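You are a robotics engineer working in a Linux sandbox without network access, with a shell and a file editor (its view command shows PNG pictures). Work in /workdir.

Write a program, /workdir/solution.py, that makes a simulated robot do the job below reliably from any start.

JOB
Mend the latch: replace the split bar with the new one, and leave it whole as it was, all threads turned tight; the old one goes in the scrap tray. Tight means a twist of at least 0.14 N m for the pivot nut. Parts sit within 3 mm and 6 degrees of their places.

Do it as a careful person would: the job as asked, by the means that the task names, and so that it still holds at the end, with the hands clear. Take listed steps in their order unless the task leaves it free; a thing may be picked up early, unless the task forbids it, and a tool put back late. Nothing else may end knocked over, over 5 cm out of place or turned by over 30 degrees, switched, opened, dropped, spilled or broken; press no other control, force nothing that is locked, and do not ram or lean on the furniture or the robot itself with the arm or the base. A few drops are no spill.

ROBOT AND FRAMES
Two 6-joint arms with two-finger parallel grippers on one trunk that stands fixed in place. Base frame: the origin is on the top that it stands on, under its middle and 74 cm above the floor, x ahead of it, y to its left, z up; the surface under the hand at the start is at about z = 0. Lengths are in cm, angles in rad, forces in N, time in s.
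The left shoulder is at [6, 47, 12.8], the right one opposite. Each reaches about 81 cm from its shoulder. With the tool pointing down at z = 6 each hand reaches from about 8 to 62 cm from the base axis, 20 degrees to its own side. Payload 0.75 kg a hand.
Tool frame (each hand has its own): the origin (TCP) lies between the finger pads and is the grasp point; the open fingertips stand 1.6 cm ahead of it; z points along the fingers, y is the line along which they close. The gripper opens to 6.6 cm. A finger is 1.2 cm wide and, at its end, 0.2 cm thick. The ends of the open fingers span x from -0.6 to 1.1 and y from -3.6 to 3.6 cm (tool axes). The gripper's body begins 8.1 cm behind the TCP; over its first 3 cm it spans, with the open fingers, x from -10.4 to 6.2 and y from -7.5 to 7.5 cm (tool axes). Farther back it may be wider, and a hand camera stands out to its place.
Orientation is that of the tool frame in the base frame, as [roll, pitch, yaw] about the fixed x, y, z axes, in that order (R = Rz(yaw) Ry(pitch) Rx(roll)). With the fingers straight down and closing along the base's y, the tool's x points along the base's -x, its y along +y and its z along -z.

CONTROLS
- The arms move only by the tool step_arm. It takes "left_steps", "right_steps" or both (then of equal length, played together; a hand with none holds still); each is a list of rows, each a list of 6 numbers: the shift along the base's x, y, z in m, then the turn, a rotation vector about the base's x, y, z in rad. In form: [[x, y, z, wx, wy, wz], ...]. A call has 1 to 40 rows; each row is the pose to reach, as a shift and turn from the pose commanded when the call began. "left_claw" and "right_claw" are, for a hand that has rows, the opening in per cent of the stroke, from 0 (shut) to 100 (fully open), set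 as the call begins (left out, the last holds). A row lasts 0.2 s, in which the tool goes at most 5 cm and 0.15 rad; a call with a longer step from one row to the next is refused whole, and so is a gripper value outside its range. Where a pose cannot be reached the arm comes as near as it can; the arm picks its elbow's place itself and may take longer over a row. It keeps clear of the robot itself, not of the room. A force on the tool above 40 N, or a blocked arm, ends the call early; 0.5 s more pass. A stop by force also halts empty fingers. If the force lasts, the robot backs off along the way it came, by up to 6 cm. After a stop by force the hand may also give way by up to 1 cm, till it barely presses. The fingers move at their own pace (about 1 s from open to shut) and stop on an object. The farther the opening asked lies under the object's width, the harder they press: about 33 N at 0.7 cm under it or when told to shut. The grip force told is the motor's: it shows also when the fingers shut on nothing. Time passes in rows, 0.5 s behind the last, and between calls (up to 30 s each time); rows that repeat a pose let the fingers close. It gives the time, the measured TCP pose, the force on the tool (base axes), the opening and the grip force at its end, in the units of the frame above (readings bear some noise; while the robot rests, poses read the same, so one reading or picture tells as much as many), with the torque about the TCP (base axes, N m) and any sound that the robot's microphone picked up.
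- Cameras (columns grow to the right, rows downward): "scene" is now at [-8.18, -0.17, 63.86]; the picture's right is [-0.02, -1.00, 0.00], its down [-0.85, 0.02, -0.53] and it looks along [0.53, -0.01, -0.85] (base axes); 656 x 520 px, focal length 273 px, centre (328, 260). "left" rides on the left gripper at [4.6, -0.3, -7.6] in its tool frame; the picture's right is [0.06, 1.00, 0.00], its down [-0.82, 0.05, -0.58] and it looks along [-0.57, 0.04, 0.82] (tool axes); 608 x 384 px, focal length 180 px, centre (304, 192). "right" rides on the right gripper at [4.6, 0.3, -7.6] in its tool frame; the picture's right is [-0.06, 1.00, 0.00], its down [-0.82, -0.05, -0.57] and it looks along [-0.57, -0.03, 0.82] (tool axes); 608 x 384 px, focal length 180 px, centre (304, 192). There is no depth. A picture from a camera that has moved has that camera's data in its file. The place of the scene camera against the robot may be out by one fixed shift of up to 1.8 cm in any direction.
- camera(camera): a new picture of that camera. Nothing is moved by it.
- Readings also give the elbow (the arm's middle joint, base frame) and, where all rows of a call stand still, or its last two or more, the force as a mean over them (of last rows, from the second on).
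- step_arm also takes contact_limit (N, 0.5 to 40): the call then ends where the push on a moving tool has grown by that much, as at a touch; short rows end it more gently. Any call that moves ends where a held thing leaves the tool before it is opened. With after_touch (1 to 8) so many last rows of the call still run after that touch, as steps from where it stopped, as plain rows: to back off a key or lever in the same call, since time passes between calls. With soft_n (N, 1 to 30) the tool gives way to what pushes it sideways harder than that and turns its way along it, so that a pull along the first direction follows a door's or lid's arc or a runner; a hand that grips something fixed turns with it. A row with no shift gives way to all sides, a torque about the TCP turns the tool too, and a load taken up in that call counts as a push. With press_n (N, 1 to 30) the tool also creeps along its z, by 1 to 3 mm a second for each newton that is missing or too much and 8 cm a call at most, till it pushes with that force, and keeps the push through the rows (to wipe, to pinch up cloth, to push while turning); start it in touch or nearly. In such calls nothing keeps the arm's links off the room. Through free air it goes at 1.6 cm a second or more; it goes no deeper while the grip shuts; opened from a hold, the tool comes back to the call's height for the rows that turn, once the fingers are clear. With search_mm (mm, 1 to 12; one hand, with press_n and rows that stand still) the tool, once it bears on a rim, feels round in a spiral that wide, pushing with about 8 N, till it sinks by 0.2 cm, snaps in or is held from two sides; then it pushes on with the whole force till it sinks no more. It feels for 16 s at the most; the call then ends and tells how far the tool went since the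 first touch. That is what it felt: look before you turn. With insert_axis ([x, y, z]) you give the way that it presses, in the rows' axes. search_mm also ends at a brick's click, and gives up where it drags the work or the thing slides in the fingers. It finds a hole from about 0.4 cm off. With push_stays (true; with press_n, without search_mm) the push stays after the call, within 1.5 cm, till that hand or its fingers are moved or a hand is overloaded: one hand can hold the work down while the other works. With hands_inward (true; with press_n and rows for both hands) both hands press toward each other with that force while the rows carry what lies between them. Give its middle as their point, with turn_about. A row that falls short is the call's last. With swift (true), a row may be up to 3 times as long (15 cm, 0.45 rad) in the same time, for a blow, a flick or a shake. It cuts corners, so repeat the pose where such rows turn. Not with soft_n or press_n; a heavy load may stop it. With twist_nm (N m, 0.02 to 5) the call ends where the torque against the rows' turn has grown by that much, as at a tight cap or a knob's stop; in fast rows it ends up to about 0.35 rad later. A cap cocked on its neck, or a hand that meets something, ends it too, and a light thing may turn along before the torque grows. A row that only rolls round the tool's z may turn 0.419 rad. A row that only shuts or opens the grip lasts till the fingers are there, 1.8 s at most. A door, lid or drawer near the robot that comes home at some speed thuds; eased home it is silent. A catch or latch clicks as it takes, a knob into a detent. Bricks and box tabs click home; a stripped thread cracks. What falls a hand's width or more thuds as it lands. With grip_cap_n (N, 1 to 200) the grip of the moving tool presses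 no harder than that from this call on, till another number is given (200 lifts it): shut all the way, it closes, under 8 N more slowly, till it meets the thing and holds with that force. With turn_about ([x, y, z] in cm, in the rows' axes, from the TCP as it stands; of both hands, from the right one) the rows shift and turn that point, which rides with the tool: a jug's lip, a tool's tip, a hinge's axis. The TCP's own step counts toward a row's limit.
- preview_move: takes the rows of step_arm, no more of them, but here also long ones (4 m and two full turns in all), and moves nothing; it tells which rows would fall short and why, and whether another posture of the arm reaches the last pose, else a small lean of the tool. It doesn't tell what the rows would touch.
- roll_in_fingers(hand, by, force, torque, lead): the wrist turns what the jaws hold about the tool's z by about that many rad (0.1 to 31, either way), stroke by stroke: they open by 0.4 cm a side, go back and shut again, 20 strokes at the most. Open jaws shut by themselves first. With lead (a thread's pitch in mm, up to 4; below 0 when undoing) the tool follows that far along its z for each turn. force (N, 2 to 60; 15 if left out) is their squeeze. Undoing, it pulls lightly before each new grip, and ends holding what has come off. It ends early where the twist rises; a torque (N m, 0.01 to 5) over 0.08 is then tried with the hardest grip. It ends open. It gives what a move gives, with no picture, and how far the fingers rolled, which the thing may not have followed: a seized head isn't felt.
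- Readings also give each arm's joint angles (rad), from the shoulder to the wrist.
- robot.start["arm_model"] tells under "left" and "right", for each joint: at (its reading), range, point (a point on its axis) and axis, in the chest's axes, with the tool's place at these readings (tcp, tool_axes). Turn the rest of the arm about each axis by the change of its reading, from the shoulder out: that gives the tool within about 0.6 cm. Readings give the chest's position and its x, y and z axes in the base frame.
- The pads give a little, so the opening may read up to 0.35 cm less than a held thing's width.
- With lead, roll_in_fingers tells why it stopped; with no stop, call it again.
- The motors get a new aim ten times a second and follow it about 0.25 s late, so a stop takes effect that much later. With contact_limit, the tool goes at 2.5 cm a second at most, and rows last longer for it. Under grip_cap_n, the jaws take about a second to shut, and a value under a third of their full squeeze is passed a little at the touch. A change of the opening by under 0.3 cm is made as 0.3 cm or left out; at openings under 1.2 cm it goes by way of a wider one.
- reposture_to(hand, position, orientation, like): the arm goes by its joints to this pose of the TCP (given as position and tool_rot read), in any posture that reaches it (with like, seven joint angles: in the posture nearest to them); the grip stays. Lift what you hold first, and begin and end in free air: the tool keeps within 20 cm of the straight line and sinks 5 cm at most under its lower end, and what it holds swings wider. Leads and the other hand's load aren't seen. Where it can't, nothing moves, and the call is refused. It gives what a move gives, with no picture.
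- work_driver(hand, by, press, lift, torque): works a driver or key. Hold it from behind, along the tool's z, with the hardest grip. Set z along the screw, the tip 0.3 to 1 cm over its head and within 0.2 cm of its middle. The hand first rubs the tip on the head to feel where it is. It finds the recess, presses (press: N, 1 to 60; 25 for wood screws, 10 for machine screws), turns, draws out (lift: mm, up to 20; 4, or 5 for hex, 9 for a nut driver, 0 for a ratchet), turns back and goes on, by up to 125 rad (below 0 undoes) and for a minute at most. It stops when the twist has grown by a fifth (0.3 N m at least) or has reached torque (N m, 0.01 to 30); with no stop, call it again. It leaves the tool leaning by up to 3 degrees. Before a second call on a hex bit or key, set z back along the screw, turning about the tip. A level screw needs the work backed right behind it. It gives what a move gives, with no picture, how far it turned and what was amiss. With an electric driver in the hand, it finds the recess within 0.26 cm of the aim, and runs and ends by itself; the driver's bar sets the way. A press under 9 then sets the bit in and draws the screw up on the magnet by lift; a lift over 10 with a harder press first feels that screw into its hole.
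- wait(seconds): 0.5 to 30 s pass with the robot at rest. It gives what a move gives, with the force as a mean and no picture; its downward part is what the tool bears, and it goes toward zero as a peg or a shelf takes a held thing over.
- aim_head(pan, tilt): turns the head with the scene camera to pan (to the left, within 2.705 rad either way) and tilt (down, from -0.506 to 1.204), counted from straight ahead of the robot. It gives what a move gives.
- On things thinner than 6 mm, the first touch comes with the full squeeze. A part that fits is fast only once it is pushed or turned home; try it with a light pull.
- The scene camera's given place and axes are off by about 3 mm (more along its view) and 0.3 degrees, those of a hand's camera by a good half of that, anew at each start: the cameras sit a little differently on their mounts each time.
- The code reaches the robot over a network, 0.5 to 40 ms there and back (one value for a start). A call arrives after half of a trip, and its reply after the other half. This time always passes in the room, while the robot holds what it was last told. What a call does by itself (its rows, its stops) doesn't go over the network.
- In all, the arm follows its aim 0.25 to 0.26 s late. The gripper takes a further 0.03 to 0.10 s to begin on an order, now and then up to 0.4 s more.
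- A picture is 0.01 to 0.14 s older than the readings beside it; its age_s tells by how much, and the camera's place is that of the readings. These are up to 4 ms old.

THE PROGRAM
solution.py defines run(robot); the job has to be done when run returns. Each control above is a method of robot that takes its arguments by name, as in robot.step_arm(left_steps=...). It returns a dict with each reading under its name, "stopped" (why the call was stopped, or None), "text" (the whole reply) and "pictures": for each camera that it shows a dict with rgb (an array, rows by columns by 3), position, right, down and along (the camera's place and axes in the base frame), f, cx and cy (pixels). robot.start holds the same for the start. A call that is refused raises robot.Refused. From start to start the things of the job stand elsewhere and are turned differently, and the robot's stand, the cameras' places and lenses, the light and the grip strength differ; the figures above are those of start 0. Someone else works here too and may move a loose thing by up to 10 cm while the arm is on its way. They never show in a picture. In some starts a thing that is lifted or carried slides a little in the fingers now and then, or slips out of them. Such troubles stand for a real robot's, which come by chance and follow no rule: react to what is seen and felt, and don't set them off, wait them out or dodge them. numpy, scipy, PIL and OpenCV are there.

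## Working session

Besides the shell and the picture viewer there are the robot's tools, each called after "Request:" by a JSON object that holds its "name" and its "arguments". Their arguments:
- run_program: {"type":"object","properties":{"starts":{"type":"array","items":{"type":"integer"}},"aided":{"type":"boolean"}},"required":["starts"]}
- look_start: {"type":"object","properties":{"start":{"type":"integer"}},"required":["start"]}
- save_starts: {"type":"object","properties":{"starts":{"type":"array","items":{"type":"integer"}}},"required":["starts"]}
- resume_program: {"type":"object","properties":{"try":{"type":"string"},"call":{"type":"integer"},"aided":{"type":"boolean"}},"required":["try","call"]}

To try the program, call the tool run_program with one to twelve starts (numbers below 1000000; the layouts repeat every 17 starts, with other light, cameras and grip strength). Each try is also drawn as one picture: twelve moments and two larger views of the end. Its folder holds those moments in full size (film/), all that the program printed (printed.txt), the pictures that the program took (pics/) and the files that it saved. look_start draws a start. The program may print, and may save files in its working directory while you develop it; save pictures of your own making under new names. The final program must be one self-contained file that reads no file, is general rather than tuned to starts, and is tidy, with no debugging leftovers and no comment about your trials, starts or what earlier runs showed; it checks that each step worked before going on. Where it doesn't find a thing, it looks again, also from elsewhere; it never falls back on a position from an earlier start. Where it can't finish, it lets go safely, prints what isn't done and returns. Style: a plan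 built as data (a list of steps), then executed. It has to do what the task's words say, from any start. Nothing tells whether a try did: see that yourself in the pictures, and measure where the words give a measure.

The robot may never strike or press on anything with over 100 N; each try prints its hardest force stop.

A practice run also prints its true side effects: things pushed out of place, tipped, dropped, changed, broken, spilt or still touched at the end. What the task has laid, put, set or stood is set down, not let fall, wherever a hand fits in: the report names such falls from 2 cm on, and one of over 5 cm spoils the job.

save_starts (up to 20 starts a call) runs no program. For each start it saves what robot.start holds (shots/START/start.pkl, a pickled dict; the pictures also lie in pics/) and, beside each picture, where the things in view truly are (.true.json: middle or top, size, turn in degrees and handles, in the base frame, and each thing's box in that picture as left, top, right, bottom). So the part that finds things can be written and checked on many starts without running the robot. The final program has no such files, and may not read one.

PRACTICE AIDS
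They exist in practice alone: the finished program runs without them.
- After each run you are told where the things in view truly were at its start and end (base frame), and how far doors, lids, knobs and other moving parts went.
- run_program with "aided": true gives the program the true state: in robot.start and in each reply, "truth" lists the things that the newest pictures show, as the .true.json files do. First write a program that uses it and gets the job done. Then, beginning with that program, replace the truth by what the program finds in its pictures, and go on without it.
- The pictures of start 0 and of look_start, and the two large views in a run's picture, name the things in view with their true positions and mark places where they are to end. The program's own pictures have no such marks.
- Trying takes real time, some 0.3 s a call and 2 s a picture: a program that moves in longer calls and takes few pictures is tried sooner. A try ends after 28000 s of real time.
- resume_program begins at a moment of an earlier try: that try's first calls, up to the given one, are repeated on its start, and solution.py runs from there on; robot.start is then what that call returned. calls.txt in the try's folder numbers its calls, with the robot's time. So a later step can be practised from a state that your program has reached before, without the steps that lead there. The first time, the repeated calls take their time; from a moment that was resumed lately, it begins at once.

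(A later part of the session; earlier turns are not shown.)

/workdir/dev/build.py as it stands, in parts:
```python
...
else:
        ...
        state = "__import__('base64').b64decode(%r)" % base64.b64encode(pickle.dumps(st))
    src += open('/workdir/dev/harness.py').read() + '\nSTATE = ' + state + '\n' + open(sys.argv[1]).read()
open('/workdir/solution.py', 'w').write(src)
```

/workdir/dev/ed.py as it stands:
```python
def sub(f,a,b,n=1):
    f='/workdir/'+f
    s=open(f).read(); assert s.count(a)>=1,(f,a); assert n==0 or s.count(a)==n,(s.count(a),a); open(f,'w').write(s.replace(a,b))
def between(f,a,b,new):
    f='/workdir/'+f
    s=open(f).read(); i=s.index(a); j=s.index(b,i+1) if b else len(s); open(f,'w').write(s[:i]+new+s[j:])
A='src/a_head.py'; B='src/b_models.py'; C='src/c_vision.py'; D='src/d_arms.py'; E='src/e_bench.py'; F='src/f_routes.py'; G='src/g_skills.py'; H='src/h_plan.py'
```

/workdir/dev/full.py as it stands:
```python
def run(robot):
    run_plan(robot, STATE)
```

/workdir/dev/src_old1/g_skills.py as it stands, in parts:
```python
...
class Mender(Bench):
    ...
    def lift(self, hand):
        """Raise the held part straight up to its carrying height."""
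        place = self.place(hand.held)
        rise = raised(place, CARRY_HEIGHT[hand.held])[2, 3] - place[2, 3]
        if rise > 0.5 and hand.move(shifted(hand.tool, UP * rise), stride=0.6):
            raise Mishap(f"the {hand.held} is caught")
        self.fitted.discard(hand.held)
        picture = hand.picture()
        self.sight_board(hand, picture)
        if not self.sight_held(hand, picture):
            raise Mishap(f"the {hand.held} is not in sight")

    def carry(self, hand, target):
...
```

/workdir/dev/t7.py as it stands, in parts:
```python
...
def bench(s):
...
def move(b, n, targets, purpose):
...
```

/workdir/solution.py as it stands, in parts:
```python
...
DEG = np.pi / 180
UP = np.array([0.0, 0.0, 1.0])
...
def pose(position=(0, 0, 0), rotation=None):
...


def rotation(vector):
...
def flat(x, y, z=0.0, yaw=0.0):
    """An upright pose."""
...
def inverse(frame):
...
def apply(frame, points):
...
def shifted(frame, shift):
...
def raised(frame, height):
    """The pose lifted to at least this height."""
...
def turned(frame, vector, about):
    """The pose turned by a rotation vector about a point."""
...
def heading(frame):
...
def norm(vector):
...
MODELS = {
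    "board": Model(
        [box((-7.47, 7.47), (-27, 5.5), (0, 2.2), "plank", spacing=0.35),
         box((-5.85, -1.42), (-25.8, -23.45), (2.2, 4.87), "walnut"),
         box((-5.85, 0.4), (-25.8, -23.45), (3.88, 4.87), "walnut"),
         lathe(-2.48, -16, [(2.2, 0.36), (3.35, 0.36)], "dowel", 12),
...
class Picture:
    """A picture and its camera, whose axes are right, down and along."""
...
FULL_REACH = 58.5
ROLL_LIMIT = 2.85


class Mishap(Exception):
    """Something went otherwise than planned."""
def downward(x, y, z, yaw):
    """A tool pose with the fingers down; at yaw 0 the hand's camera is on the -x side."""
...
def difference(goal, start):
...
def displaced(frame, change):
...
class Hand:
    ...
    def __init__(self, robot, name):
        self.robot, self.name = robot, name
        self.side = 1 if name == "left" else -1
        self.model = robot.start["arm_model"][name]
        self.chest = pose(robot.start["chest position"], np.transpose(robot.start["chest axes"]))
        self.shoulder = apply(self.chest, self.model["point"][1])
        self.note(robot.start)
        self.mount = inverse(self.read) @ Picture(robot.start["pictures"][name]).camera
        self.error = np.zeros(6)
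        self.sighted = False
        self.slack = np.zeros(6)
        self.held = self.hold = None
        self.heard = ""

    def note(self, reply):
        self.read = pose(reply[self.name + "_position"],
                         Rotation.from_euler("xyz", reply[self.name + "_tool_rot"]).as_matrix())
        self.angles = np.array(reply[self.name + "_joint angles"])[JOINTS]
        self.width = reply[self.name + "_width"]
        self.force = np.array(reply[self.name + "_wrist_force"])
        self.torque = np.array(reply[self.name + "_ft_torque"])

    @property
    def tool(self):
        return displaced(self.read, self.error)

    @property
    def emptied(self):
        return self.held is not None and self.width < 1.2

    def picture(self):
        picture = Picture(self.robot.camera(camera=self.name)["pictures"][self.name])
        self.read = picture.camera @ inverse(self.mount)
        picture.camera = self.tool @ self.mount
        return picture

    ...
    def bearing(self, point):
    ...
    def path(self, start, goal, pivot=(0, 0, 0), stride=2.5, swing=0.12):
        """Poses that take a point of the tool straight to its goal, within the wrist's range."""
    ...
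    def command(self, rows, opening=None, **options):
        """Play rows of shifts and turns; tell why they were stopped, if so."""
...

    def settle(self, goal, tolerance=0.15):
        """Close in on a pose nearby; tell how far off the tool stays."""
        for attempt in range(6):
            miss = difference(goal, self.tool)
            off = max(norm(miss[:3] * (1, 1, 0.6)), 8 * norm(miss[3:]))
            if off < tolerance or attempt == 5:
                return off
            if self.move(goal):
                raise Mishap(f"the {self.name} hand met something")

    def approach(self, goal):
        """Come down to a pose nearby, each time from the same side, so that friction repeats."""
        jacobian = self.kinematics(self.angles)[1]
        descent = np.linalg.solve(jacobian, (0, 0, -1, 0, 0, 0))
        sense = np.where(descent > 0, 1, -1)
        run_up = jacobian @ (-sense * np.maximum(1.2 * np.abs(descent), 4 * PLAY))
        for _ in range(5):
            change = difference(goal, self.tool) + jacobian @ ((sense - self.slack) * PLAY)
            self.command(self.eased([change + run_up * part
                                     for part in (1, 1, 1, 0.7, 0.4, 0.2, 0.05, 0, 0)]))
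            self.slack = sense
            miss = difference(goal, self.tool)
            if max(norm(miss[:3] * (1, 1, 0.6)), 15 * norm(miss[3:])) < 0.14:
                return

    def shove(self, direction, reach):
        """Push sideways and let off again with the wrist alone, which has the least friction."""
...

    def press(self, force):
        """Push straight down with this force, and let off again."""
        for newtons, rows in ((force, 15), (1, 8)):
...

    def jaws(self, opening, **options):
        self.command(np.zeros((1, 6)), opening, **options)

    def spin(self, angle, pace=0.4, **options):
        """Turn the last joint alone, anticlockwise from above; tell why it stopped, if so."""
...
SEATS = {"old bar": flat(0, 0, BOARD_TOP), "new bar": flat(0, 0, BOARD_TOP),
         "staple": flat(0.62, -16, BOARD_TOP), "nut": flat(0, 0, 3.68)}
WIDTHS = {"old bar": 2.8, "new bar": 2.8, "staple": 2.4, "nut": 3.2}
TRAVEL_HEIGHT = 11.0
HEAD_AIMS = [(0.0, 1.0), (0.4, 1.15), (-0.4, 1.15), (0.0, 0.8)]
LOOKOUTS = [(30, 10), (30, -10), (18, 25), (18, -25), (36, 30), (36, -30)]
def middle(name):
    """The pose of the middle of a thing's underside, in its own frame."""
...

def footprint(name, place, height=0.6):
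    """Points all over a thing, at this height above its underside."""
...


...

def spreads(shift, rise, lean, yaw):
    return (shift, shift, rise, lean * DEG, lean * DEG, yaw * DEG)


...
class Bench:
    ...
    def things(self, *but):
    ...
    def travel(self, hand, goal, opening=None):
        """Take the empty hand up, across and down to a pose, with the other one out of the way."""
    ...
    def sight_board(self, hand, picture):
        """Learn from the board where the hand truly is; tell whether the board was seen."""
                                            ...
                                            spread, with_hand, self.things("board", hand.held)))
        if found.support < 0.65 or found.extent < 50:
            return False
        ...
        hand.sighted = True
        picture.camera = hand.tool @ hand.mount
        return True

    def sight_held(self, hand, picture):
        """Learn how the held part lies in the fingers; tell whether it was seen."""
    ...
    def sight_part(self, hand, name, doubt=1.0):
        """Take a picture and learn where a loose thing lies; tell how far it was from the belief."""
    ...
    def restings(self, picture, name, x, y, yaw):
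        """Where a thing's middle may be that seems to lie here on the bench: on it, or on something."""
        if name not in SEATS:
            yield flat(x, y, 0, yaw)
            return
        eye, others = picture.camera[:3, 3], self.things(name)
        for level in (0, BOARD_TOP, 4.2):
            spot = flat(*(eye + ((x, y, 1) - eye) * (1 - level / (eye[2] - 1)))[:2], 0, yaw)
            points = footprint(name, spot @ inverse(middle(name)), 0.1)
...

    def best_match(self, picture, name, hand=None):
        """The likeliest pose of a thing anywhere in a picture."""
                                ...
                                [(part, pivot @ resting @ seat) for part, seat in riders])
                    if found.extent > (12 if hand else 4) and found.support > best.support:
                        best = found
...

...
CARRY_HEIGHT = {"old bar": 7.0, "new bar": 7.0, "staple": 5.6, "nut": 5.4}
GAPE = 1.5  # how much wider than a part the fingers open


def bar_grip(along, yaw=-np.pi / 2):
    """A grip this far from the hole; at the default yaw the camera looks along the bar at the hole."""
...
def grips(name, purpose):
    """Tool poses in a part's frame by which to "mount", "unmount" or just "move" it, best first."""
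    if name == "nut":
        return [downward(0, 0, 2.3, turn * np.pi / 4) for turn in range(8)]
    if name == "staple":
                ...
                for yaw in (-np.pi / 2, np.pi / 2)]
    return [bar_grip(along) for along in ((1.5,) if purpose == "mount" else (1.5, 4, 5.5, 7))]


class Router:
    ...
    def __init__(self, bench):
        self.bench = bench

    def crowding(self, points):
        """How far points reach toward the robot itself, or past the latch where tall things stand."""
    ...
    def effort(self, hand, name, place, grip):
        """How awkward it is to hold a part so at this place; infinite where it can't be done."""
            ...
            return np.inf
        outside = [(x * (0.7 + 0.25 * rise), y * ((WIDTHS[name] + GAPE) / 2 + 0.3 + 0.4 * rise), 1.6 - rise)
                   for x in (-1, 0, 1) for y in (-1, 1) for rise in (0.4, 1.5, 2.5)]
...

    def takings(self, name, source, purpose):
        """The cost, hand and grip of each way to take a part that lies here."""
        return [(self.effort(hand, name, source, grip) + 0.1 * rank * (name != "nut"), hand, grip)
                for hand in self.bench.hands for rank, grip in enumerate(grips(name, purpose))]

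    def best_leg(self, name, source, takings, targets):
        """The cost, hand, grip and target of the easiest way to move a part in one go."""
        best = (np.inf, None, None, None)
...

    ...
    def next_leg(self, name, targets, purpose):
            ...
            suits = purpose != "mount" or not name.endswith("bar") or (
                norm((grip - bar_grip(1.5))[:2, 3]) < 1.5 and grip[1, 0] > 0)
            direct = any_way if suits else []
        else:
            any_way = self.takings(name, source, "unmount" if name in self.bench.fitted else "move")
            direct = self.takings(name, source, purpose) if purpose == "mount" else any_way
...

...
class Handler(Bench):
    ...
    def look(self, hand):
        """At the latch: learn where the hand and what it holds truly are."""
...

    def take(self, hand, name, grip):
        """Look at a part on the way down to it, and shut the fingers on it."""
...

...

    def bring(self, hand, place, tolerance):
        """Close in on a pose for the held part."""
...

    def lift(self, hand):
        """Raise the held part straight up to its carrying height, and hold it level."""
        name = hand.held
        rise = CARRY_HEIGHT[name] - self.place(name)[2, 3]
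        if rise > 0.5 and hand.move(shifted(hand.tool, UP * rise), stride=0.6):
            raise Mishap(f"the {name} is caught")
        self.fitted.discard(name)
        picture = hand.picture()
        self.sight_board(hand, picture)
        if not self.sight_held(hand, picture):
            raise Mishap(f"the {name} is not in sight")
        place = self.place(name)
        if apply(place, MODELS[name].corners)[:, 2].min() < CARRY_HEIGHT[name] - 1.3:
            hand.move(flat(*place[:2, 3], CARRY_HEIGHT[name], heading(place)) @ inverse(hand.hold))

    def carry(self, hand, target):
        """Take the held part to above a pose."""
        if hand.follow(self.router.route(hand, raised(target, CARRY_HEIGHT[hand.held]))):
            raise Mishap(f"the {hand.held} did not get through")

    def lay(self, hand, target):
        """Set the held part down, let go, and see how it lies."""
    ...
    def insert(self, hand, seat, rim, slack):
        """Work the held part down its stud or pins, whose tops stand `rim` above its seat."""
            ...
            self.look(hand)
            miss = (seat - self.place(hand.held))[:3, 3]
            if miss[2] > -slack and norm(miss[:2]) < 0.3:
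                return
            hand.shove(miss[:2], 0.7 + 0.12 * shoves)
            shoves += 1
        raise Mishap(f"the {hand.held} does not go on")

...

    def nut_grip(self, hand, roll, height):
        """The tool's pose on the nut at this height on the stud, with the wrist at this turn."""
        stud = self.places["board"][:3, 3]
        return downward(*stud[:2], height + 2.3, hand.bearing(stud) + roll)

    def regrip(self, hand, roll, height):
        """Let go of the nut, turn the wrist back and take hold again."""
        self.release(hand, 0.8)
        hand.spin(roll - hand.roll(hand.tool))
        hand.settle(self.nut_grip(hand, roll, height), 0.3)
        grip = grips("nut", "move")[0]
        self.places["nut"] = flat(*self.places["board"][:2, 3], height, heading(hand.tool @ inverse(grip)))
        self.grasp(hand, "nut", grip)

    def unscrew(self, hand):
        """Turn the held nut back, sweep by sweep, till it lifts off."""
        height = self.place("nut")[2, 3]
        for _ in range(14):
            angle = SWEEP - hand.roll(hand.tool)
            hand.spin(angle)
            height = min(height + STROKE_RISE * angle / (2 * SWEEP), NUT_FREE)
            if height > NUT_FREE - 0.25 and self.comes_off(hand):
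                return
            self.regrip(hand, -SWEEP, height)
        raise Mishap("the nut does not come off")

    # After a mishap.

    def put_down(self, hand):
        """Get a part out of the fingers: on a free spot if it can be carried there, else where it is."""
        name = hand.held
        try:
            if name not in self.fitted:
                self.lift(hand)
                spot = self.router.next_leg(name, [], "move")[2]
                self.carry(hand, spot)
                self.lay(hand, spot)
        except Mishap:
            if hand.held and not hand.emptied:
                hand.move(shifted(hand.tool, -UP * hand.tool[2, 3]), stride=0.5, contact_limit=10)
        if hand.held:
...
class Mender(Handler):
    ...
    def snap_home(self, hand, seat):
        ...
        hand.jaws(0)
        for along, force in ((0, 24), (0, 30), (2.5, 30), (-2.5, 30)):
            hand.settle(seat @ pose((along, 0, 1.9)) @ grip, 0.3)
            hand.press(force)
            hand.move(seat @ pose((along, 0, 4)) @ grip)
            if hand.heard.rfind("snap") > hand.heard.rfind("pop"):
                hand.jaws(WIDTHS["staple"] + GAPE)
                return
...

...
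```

View /workdir/v/a.png

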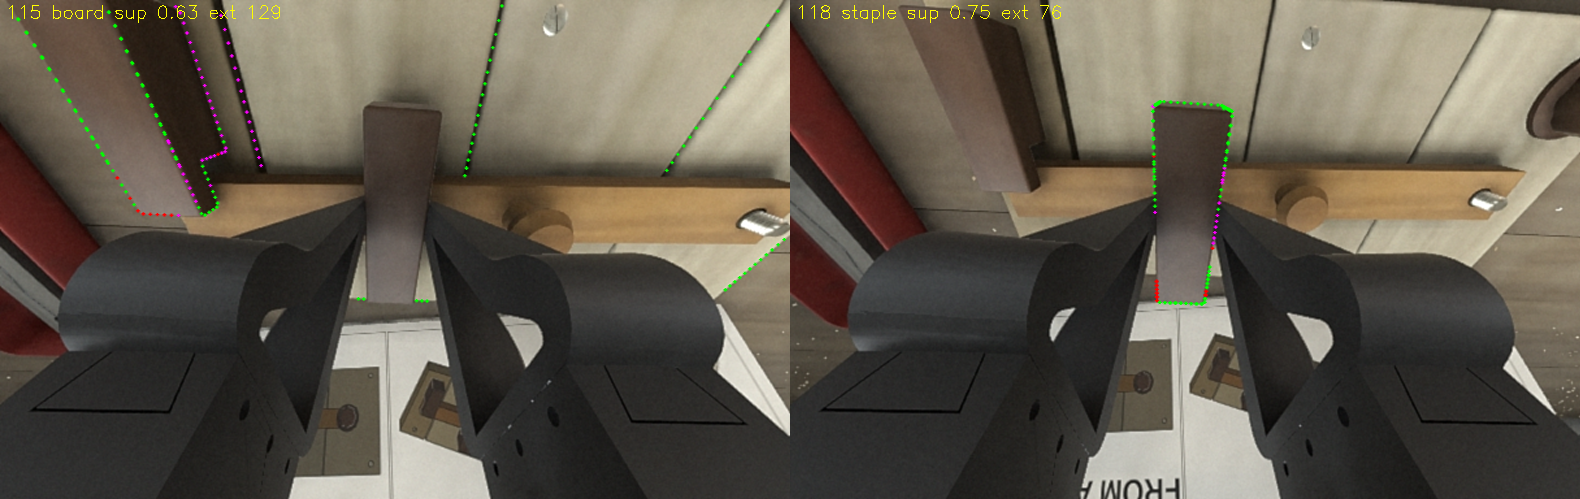

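```bash
cd /workdir && cp -r src dev/src_v24 && cat > /tmp/p1.py <<'EOF'
import sys; sys.path.insert(0,'/workdir/dev')
from ed import *
# camera mount
sub(D, '''        self.mount = inverse(self.read) @ Picture(robot.start["pictures"][name]).camera
        self.error = np.zeros(6)
        self.sighted = False
''', '''        self.mount = inverse(self.read) @ Picture(robot.start["pictures"][name]).camera
        self.mount_error = np.zeros(3)
        self.error = np.zeros(6)
        self.sighted = False
''')
sub(D, '''    @property
    def emptied(self):''', '''    @property
    def camera(self):
        return self.tool @ shifted(self.mount, self.mount_error)

    @property
    def emptied(self):''')
sub(D, 'picture.camera = self.tool @ self.mount', 'picture.camera = self.camera')
sub(E, 'picture.camera = hand.tool @ hand.mount', 'picture.camera = hand.camera')
sub(E, 'if found.support < 0.65 or found.extent < 50:', 'if found.support < (0.55 if found.extent > 90 else 0.65) or found.extent < 50:')
between(D, '    def settle(', '    def approach(', '''    def settle(self, goal, tolerance):
        """Close in on a pose nearby, but without bearing down on anything."""
        for _ in range(5):
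            if self.force[2] > BEARING:
                goal = raised(goal, self.tool[2, 3])
            miss = difference(goal, self.tool)
            if max(norm(miss[:3] * (1, 1, 0.6)), 8 * norm(miss[3:])) < tolerance:
                return
            if self.move(goal):
                raise Mishap(f"the {self.name} hand met something")

''')
sub(D, 'ROLL_LIMIT = 2.85\n', 'ROLL_LIMIT = 2.85\nBEARING = 7.0  # N: an upright force over this is more than the joints\' friction\n')
between(D, '    def press(', '    def jaws(', '''    def press(self, force, draw):
        """Push down with this force and let off; the soft arm would push outward, so it draws in."""
        row = np.append(rotation(UP * self.bearing(self.tool[:3, 3]))[:, 0] * draw, (0, 0, 0))
        self.command(np.outer(np.linspace(0, -1, 20), row), press_n=force, insert_axis=[0, 0, -1])
        self.command(np.outer([0.3, 0.6, 0.8] + [1] * 5, row), press_n=1, insert_axis=[0, 0, -1])

''')
sub(H, '''        for along, force in ((0, 24), (0, 30), (2.5, 30), (-2.5, 30)):
            hand.settle(seat @ pose((along, 0, 1.9)) @ grip, 0.3)
            hand.press(force)
            hand.move(seat @ pose((along, 0, 4)) @ grip)
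''', '''        for force, draw in ((25, 1.5), (28, 2.2), (28, 0.7)):
            hand.settle(shifted(seat @ grip, UP * 1.9), 0.3)
            hand.press(force, draw)
            hand.move(shifted(seat @ grip, UP * 4))
''')
sub(H, 'hand.jaws(WIDTHS["staple"] + GAPE)', 'hand.jaws(OPENINGS["staple"])')
# grips
sub(F, 'GAPE = 1.5  # how much wider than a part the fingers open\n', '''OPENINGS = {"old bar": 4.3, "new bar": 4.3, "staple": 3.9, "nut": 5.4}
NUT_GRIP = 2.7  # so high the fingertips stay clear of the nut's flange
HOLE_GRIP = 0.5  # held farther from its hole, a bar tilts and jams on the stud
''')
sub(F, 'downward(0, 0, 2.3, turn', 'downward(0, 0, NUT_GRIP, turn')
sub(F, '''    return [bar_grip(along) for along in ((1.5,) if purpose == "mount" else (1.5, 4, 5.5, 7))]''', '''    return [bar_grip(HOLE_GRIP)]''')
sub(F, '''by which to "mount", "unmount" or just "move" it, best first''', '''by which to "mount" or just "move" it, best first''')
sub(F, '(WIDTHS[name] + GAPE) / 2', 'OPENINGS[name] / 2')
sub(F, 'bar_grip(1.5))[:2, 3]) < 1.5', 'bar_grip(HOLE_GRIP))[:2, 3]) < 1.5')
sub(F, '"unmount" if name in', '"mount" if name in')
sub(F, '''        self.bench = bench
''', '''        self.bench = bench
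        self.failed_grips = []
''')
between(F, '    def takings(', '    def best_leg(', '''    def takings(self, name, source, purpose):
        """The cost, hand and grip of each way to take a part that lies here."""
        return [(self.effort(hand, name, source, grip) + 0.1 * rank * (name != "nut")
                 + 0.4 * self.failed_grips.count((hand, grip.tobytes())), hand, grip)
                for hand in self.bench.hands for rank, grip in enumerate(grips(name, purpose))]

''')
between(G, '    def take(', '    def bring(', '''    def nut_grip(self, hand, roll, height):
        """The tool's pose on the nut at this height on the stud, with the wrist at this turn."""
        stud = self.places["board"][:3, 3]
        return downward(*stud[:2], height + NUT_GRIP, hand.bearing(stud) + roll)

    def true_up(self, hand):
        """Look at the board with the wrist at three turns; the error that turns along is the camera's."""
        axes, errors = [], []
        self.travel(hand, self.nut_grip(hand, 0, 9), OPENINGS["nut"])
        for roll in (-2.1, 2.1, 0):
            hand.spin(roll - hand.roll(hand.tool))
            self.look(hand)
            axes.append(hand.tool[:3, :3])
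            errors.append(hand.error[:3].copy())
        hand.error[:3] = np.mean(errors, axis=0)
        hand.mount_error = np.einsum("nij,ni->j", axes, errors - hand.error[:3]) / len(axes)

    def take(self, hand, name, grip):
        """Look at a part on the way down to it, and shut the fingers on it."""
        self.router.failed_grips.append((hand, grip.tobytes()))
        if name == "nut" and not hand.mount_error.any():
            self.true_up(hand)
        self.travel(hand, shifted(self.places[name] @ grip, UP * 6), OPENINGS[name])
        for height, doubt in ((3.5, 1.0), (0, 0.4)):
            if name in self.fitted:
                self.look(hand)
            elif self.sight_part(hand, name, doubt) > 1 + 2.5 * doubt:
                raise Mishap(f"the {name} has moved")
            goal = shifted(self.places[name] @ grip, UP * height)
            if not height and hand.move(goal, contact_limit=12):
                goal = raised(goal, hand.tool[2, 3] + 0.2)
            hand.settle(goal, 0.25)
        if (hand.tool - self.places[name] @ grip)[2, 3] > 0.8:
            raise Mishap(f"the fingers met something on their way to the {name}")
        self.grasp(hand, name, grip)
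        self.router.failed_grips.clear()

    def grasp(self, hand, name, grip):
        """Shut the fingers, which centres the part between them and squares it to the pads."""
        if name == "nut":
            hand.approach(self.places[name] @ grip)
        hand.jaws(0)
        if abs(hand.width / WIDTHS[name] - 1) > 0.18:
            hand.jaws(OPENINGS[name])
            raise Mishap(f"the fingers did not get hold of the {name}")
        miss = difference(inverse(hand.tool) @ self.places[name] @ grip, np.eye(4))
        hand.held, hand.hold = name, displaced(np.eye(4), miss * (1, 0, 1, 0, 1, 0)) @ inverse(grip)

    def release(self, hand, rise=0.0):
        name = hand.held
        self.places[name], hand.held = self.place(name), None
        hand.jaws(OPENINGS[name])
        if rise and hand.move(shifted(hand.tool, UP * rise)):
            raise Mishap(f"the fingers did not come clear of the {name}")

''')
between(G, '    def lift(', '    def carry(', '''    def lift(self, hand):
        """Raise the held part straight up to its carrying height, and hold it level."""
        name, start = hand.held, hand.tool
        rise = CARRY_HEIGHT[name] - self.place(name)[2, 3]
        if rise > 0.5 and (hand.move(shifted(start, UP * rise), stride=0.6, contact_limit=20)
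                           or hand.force[2] < -1.5 * BEARING):
            hand.move(start, stride=0.6)
            self.release(hand)
            raise Mishap(f"the {name} is caught")
        self.fitted.discard(name)
        picture = hand.picture()
        self.sight_board(hand, picture)
        if not self.sight_held(hand, picture):
            raise Mishap(f"the {name} is not in sight")
        place = self.place(name)
        level = flat(*place[:2, 3], CARRY_HEIGHT[name], heading(place))
        if apply(place, MODELS[name].corners)[:, 2].min() < CARRY_HEIGHT[name] - 1.3:
            if hand.move(level @ inverse(hand.hold), contact_limit=20):
                raise Mishap(f"the {name} does not come free")

''')
between(G, '''    def nut_grip(self, hand, roll, height):
        """The tool's pose on the nut at this height on the stud, with the wrist at this turn."""
        stud = self.places["board"][:3, 3]
        return downward(*stud[:2], height + 2.3''', '    def unscrew(', '''    def regrip(self, hand, roll, height):
        """Let go of the nut, turn the wrist back and take hold again."""
        self.release(hand, 0.8)
        hand.spin(roll - hand.roll(hand.tool))
        grip = grips("nut", "move")[0]
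        self.places["nut"] = self.nut_grip(hand, roll, height) @ inverse(grip)
        self.grasp(hand, "nut", grip)

''')
sub(G, '''            miss = (seat - self.place(hand.held))[:3, 3]
            if miss[2] > -slack and norm(miss[:2]) < 0.3:
                return
            hand.shove(miss[:2], 0.7 + 0.12 * shoves)
''', '''            place = self.place(hand.held)
            miss = difference(seat, place)
            if miss[2] > -slack and norm(miss[:2]) < 0.3:
                return
            if hand.held.endswith("bar") and norm(miss[3:5]) > 1.5 * DEG:
                hand.move(turned(hand.tool, miss[3:], place[:3, 3]))
                aim = hand.tool[2, 3]
            else:
                hand.shove(miss[:2], 0.7 + 0.12 * shoves)
''')
# resting poses
between(E, 'def footprint(', 'def spreads(', '''def footprint(name, place, height=0.6, spacing=1.5):
    """Points all over a thing, at this height above its underside."""
    xs, ys = (np.linspace(low, high, int((high - low) / spacing) + 2) for low, high in
              zip(MODELS[name].corners.min(0)[:2], MODELS[name].corners.max(0)[:2]))
    return apply(place, [(x, y, height) for x in xs for y in ys])


def distances(points, things):
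    """About how far each point is from the things."""
    least = np.full(points.shape[:-1], np.inf)
    for model, place in things:
        local = apply(inverse(place), points)
        for solid in model.solids:
            least = np.minimum(least, (local @ solid.planes[:, :3].T + solid.planes[:, 3]).max(-1))
    return least


def clearance(points, things):
    return distances(points, things).min()


def dropped(name, spot, things):
    """The pose in which a part's middle comes to rest on the things, from a spot on the bench."""
    points = footprint(name, inverse(middle(name)), 0, 0.6)
    levels = np.arange(0, 7, 0.1)[:, None]
    ground = (levels * (distances(apply(spot, points) + (levels[..., None] + 0.3) * UP, things) < 0.3)).max(0)
    slopes = np.linspace(-0.3, 0.3, 31) if name.endswith("bar") else [0]
    height, slope = min(((ground - slope * points[:, 1]).max(), slope) for slope in slopes)
    return spot @ pose(UP * height, rotation((slope, 0, 0)))


''')
between(E, '        eye, others = picture.camera[:3, 3], self.things(name)\n        for level', '    def best_match(', '''        eye = picture.camera[:3, 3]
        yield flat(x, y, 0, yaw)
        for level in (1.2, 2.4, 4.2):
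            spot = flat(*(eye + ((x, y, 1) - eye) * (1 - level / (eye[2] - 1)))[:2], 0, yaw)
            rest = dropped(name, spot, self.things(name))
            if -0.9 < rest[2, 3] - level < 0.9:
                yield rest

''')
sub(E, '''        if name not in SEATS:
            yield flat(x, y, 0, yaw)
            return
        eye = picture.camera[:3, 3]
        yield flat(x, y, 0, yaw)
        for level in (1.2, 2.4, 4.2):''', '''        eye = picture.camera[:3, 3]
        yield flat(x, y, 0, yaw)
        for level in (1.2, 2.6, 4.2) if name in SEATS else ():''')
sub(E, 'if found.extent > (12 if hand else 4) and found.support > best.support:', 'if found.extent > LEAST_OUTLINE[name] * (1 if hand else 0.4) and found.support > best.support:')
sub(E, 'TRAVEL_HEIGHT = 11.0\n', 'LEAST_OUTLINE = {"board": 60, "tray": 50, "old bar": 40, "new bar": 40, "staple": 18, "nut": 10}\nTRAVEL_HEIGHT = 11.0\n')
EOF
python3 /tmp/p1.py && grep -n "GAPE" src/*.py; python3 dev/build.py dev/full.py && python3 -c "import ast;ast.parse(open('solution.py').read())" && cat dev/t7.py | head -40
```

```text
# offline test of the router on the saved starts
import sys, pickle, json, glob, time
exec('\n'.join(open(f).read() for f in sorted(glob.glob('/workdir/src/*.py'))))
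np.set_printoptions(precision=1, suppress=True, linewidth=200)
class R: pass
def bench(s):
    r = R(); r.start = pickle.load(open(f'/workdir/shots/{s}/start.pkl', 'rb'))
    b = Mender(r)
    d = {x['name']: x for x in json.load(open(f'/workdir/shots/{s}/pics/000_scene.true.json'))['things']}
    board = flat(*d['pivot nut']['centre'][:2])
    b.places = {'board': board, **{n: board @ SEATS[n] for n in b.fitted}}
    b.places['tray'] = flat(*d['scrap tray']['centre'][:2], 0, (d['scrap tray']['yaw'] + 180) * DEG)
    b.places['new bar'] = flat(*d['new bar']['centre'][:2], 0, (d['new bar']['yaw'] + 90) * DEG) @ inverse(middle('new bar'))
    return b
def show(p, n):
    c = p @ middle(n); return '(%.0f,%.0f,%.0f°)' % (c[0, 3], c[1, 3], heading(c) / DEG)
def move(b, n, targets, purpose):
    out = []
    for _ in range(3):
        t0 = time.time()
        h, g, t = b.router.next_leg(n, targets, purpose)
        h.held, h.hold = n, inverse(g); h.read = raised(b.places[n], CARRY_HEIGHT[n]) @ g
        t1 = time.time()
        path = b.router.route(h, raised(t, CARRY_HEIGHT[n]))
        cr = max(b.router.crowding(apply(p @ h.hold, MODELS[n].solids[0].corners)) for p in path)
        out.append('%s g%.0f/%.0f roll %.1f>%.1f ->%s n%d crowd %.1f strain %.2f [%.1fs %.1fs]' % (h.name[0], -g[1, 3], wrap(heading(g) - np.pi) / DEG, h.roll(path[0]), h.roll(path[-1]), show(t, n), len(path), cr, max(h.strain(p) for p in path), t1 - t0, time.time() - t1))
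        h.held = None; b.places[n] = t; b.fitted.discard(n)
        if any(t is x for x in targets): break
    print('   ', n, ' | '.join(out))
if __name__ == '__main__':
  for s in range(17):
    b = bench(s); board = b.places['board']
    print(s, board[:2, 3], 'new', show(b.places['new bar'], 'new bar'))
    b.places['nut'] = board @ ASIDE['nut']
    move(b, 'staple', [board @ ASIDE['staple'] @ flat(0, 0, 0, a) for a in (0, np.pi)], "move")
    move(b, 'old bar', [b.places['tray'] @ flat(0, 0, 0.4, a) @ inverse(middle('old bar')) for a in (0, np.pi)], "move")
    move(b, 'new bar', [board @ flat(0, 0, 2.2, SWING)], "mount")
```

```bash
cd /workdir && sed -i 's/b.router.next_leg(n, targets, purpose)/b.router.next_leg(n, targets, purpose)/' dev/t7.py && timeout 550 python3 dev/t7.py 2>&1 | grep -v staple | sed -E 's/\[[0-9.]+s [0-9.]+s\]//g; s/ n[0-9]+ / /g' | cut -c1-200
```

```text
0 [37.7 18. ] new (31,-12,-86°)
    old bar l g0/-90 roll -0.8>-1.1 ->(17,0,-40°) crowd 0.0 strain 0.00  | r g13/90 roll -0.5>-0.7 ->(37,-22,-90°) crowd 0.0 strain 0.00 
    new bar r g16/90 roll -1.0>-0.1 ->(20,0,-20°) crowd 0.0 strain 0.00  | l g0/-90 roll -0.8>-0.7 ->(39,6,6°) crowd 0.0 strain 0.00 
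1 [37.7 18. ] new (15,13,158°)
    old bar l g0/-90 roll -0.8>-0.8 ->(20,0,-20°) crowd 0.0 strain 0.00  | r g13/90 roll -0.1>-0.7 ->(37,-22,-90°) crowd 0.0 strain 0.02 
    new bar l g0/-90 roll 2.7>-0.7 ->(39,6,6°) crowd 0.0 strain 0.03 
2 [37.7 18. ] new (25,13,178°)
    old bar l g0/-90 roll -0.8>-0.7 ->(14,0,-20°) crowd 0.0 strain 0.00  | r g13/90 roll -0.2>-0.7 ->(37,-22,-90°) crowd 0.0 strain 0.00 
    new bar l g0/-90 roll 2.7>-0.7 ->(39,6,6°) crowd 0.0 strain 0.37 
3 [37.7 -2. ] new (16,-16,138°)
    old bar r g0/-90 roll -2.5>-0.3 ->(37,-42,90°) crowd 0.0 strain 0.80 
    new bar r g0/-90 roll -0.6>-2.4 ->(39,-14,6°) crowd 0.0 strain 0.81 
4 [37.7 18. ] new (16,6,5°)
    old bar l g0/-90 roll -0.8>-0.5 ->(26,0,0°) crowd 0.0 strain 0.00  | r g13/90 roll 0.4>-0.7 ->(37,-22,-90°) crowd 0.3 strain 0.27 
    new bar l g0/-90 roll -0.2>-0.7 ->(39,6,6°) crowd 0.0 strain 0.00 
5 [37.7 18. ] new (17,-0,15°)
    old bar l g0/-90 roll -0.8>-0.6 ->(26,4,0°) crowd 0.0 strain 0.00  | r g16/90 roll 0.4>-0.8 ->(37,-22,-90°) crowd 0.0 strain 0.38 
    new bar l g0/-90 roll 0.0>-0.7 ->(39,6,6°) crowd 0.0 strain 0.00 
6 [37.7 -2. ] new (12,-21,57°)
    old bar r g0/-90 roll -2.5>-0.3 ->(37,-42,90°) crowd 0.0 strain 0.81 
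    new bar r g0/-90 roll -2.2>-2.4 ->(39,-14,6°) crowd 0.0 strain 0.81 
7 [37.7 18. ] new (22,11,-178°)
    old bar l g0/-90 roll -0.8>-0.2 ->(14,0,0°) crowd 0.0 strain 0.00  | r g13/90 roll 0.2>-0.7 ->(37,-22,-90°) crowd 0.0 strain 0.00 
    new bar l g0/-90 roll 2.8>-0.7 ->(39,6,6°) crowd 0.0 strain 1.00 
8 [37.7  3. ] new (20,-2,23°)
    old bar l g0/-90 roll -0.6>0.2 ->(17,-12,20°) crowd 0.0 strain 0.81  | r g13/90 roll 0.7>-0.3 ->(37,-37,-90°) crowd 0.0 strain 0.00 
    new bar l g0/-90 roll 0.2>-0.5 ->(39,-9,6°) crowd 0.0 strain 0.81 
9 [37.7 18. ] new (22,-12,88°)
    old bar l g0/-90 roll -0.8>-1.2 ->(17,4,-40°) crowd 0.0 strain 0.00  | r g13/90 roll -0.5>-0.7 ->(37,-22,-90°) crowd 0.0 strain 0.41 
    new bar r g13/90 roll 2.0>0.4 ->(23,0,0°) crowd 0.0 strain 0.14  | l g0/-90 roll -0.4>-0.7 ->(39,6,6°) crowd 0.0 strain 0.00 
10 [37.7  3. ] new (17,-10,34°)
    old bar l g0/-90 roll -0.6>-0.5 ->(26,0,0°) crowd 0.0 strain 0.81  | r g13/90 roll 0.4>-0.3 ->(37,-37,-90°) crowd 0.0 strain 0.27 
    new bar l g0/-90 roll 0.5>-0.5 ->(39,-9,6°) crowd 0.0 strain 0.81 
11 [37.7 18. ] new (34,25,91°)
    old bar l g0/-90 roll -0.8>-1.1 ->(14,0,-40°) crowd 0.0 strain 0.00  | r g13/-90 roll 2.6>2.4 ->(35,-16,-87°) crowd 0.9 strain 0.00 
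    new bar l g0/-90 roll 0.9>-0.7 ->(39,6,6°) crowd 0.1 strain 0.00 
12 [37.7  8. ] new (15,4,33°)
    old bar l g0/-90 roll -0.7>-0.2 ->(14,-16,0°) crowd 0.0 strain 0.50  | r g13/90 roll 0.3>-0.5 ->(37,-32,-90°) crowd 0.0 strain 0.00 
    new bar l g0/-90 roll 0.5>-0.6 ->(39,-4,6°) crowd 0.0 strain 0.33 
13 [37.7 18. ] new (18,14,141°)
    old bar l g0/-90 roll -0.8>-0.8 ->(20,0,-20°) crowd 0.0 strain 0.00  | r g13/90 roll -0.1>-0.7 ->(37,-22,-90°) crowd 0.0 strain 0.02 
    new bar l g0/-90 roll 2.3>-0.7 ->(39,6,6°) crowd 0.0 strain 0.00 
14 [37.7 18. ] new (20,4,159°)
    old bar l g0/-90 roll -0.8>-0.7 ->(14,4,-20°) crowd 0.0 strain 0.00  | r g13/90 roll -0.2>-0.7 ->(37,-22,-90°) crowd 0.0 strain 0.33 
    new bar l g0/-90 roll 2.6>-0.7 ->(39,6,6°) crowd 0.0 strain 0.84 
15 [37.7 18. ] new (19,13,36°)
    old bar l g0/-90 roll -0.8>0.2 ->(14,0,20°) crowd 0.0 strain 0.00  | r g13/90 roll 0.5>-0.7 ->(37,-22,-90°) crowd 0.0 strain 0.00 
    new bar l g0/-90 roll 0.4>-0.7 ->(39,6,6°) crowd 0.0 strain 0.00 
16 [37.7 -2. ] new (17,-6,-142°)
    old bar r g0/-90 roll -2.5>-0.3 ->(37,-42,90°) crowd 0.0 strain 0.81 
    new bar r g0/-90 roll 1.2>-2.4 ->(39,-14,6°) crowd 0.0 strain 0.81 
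```

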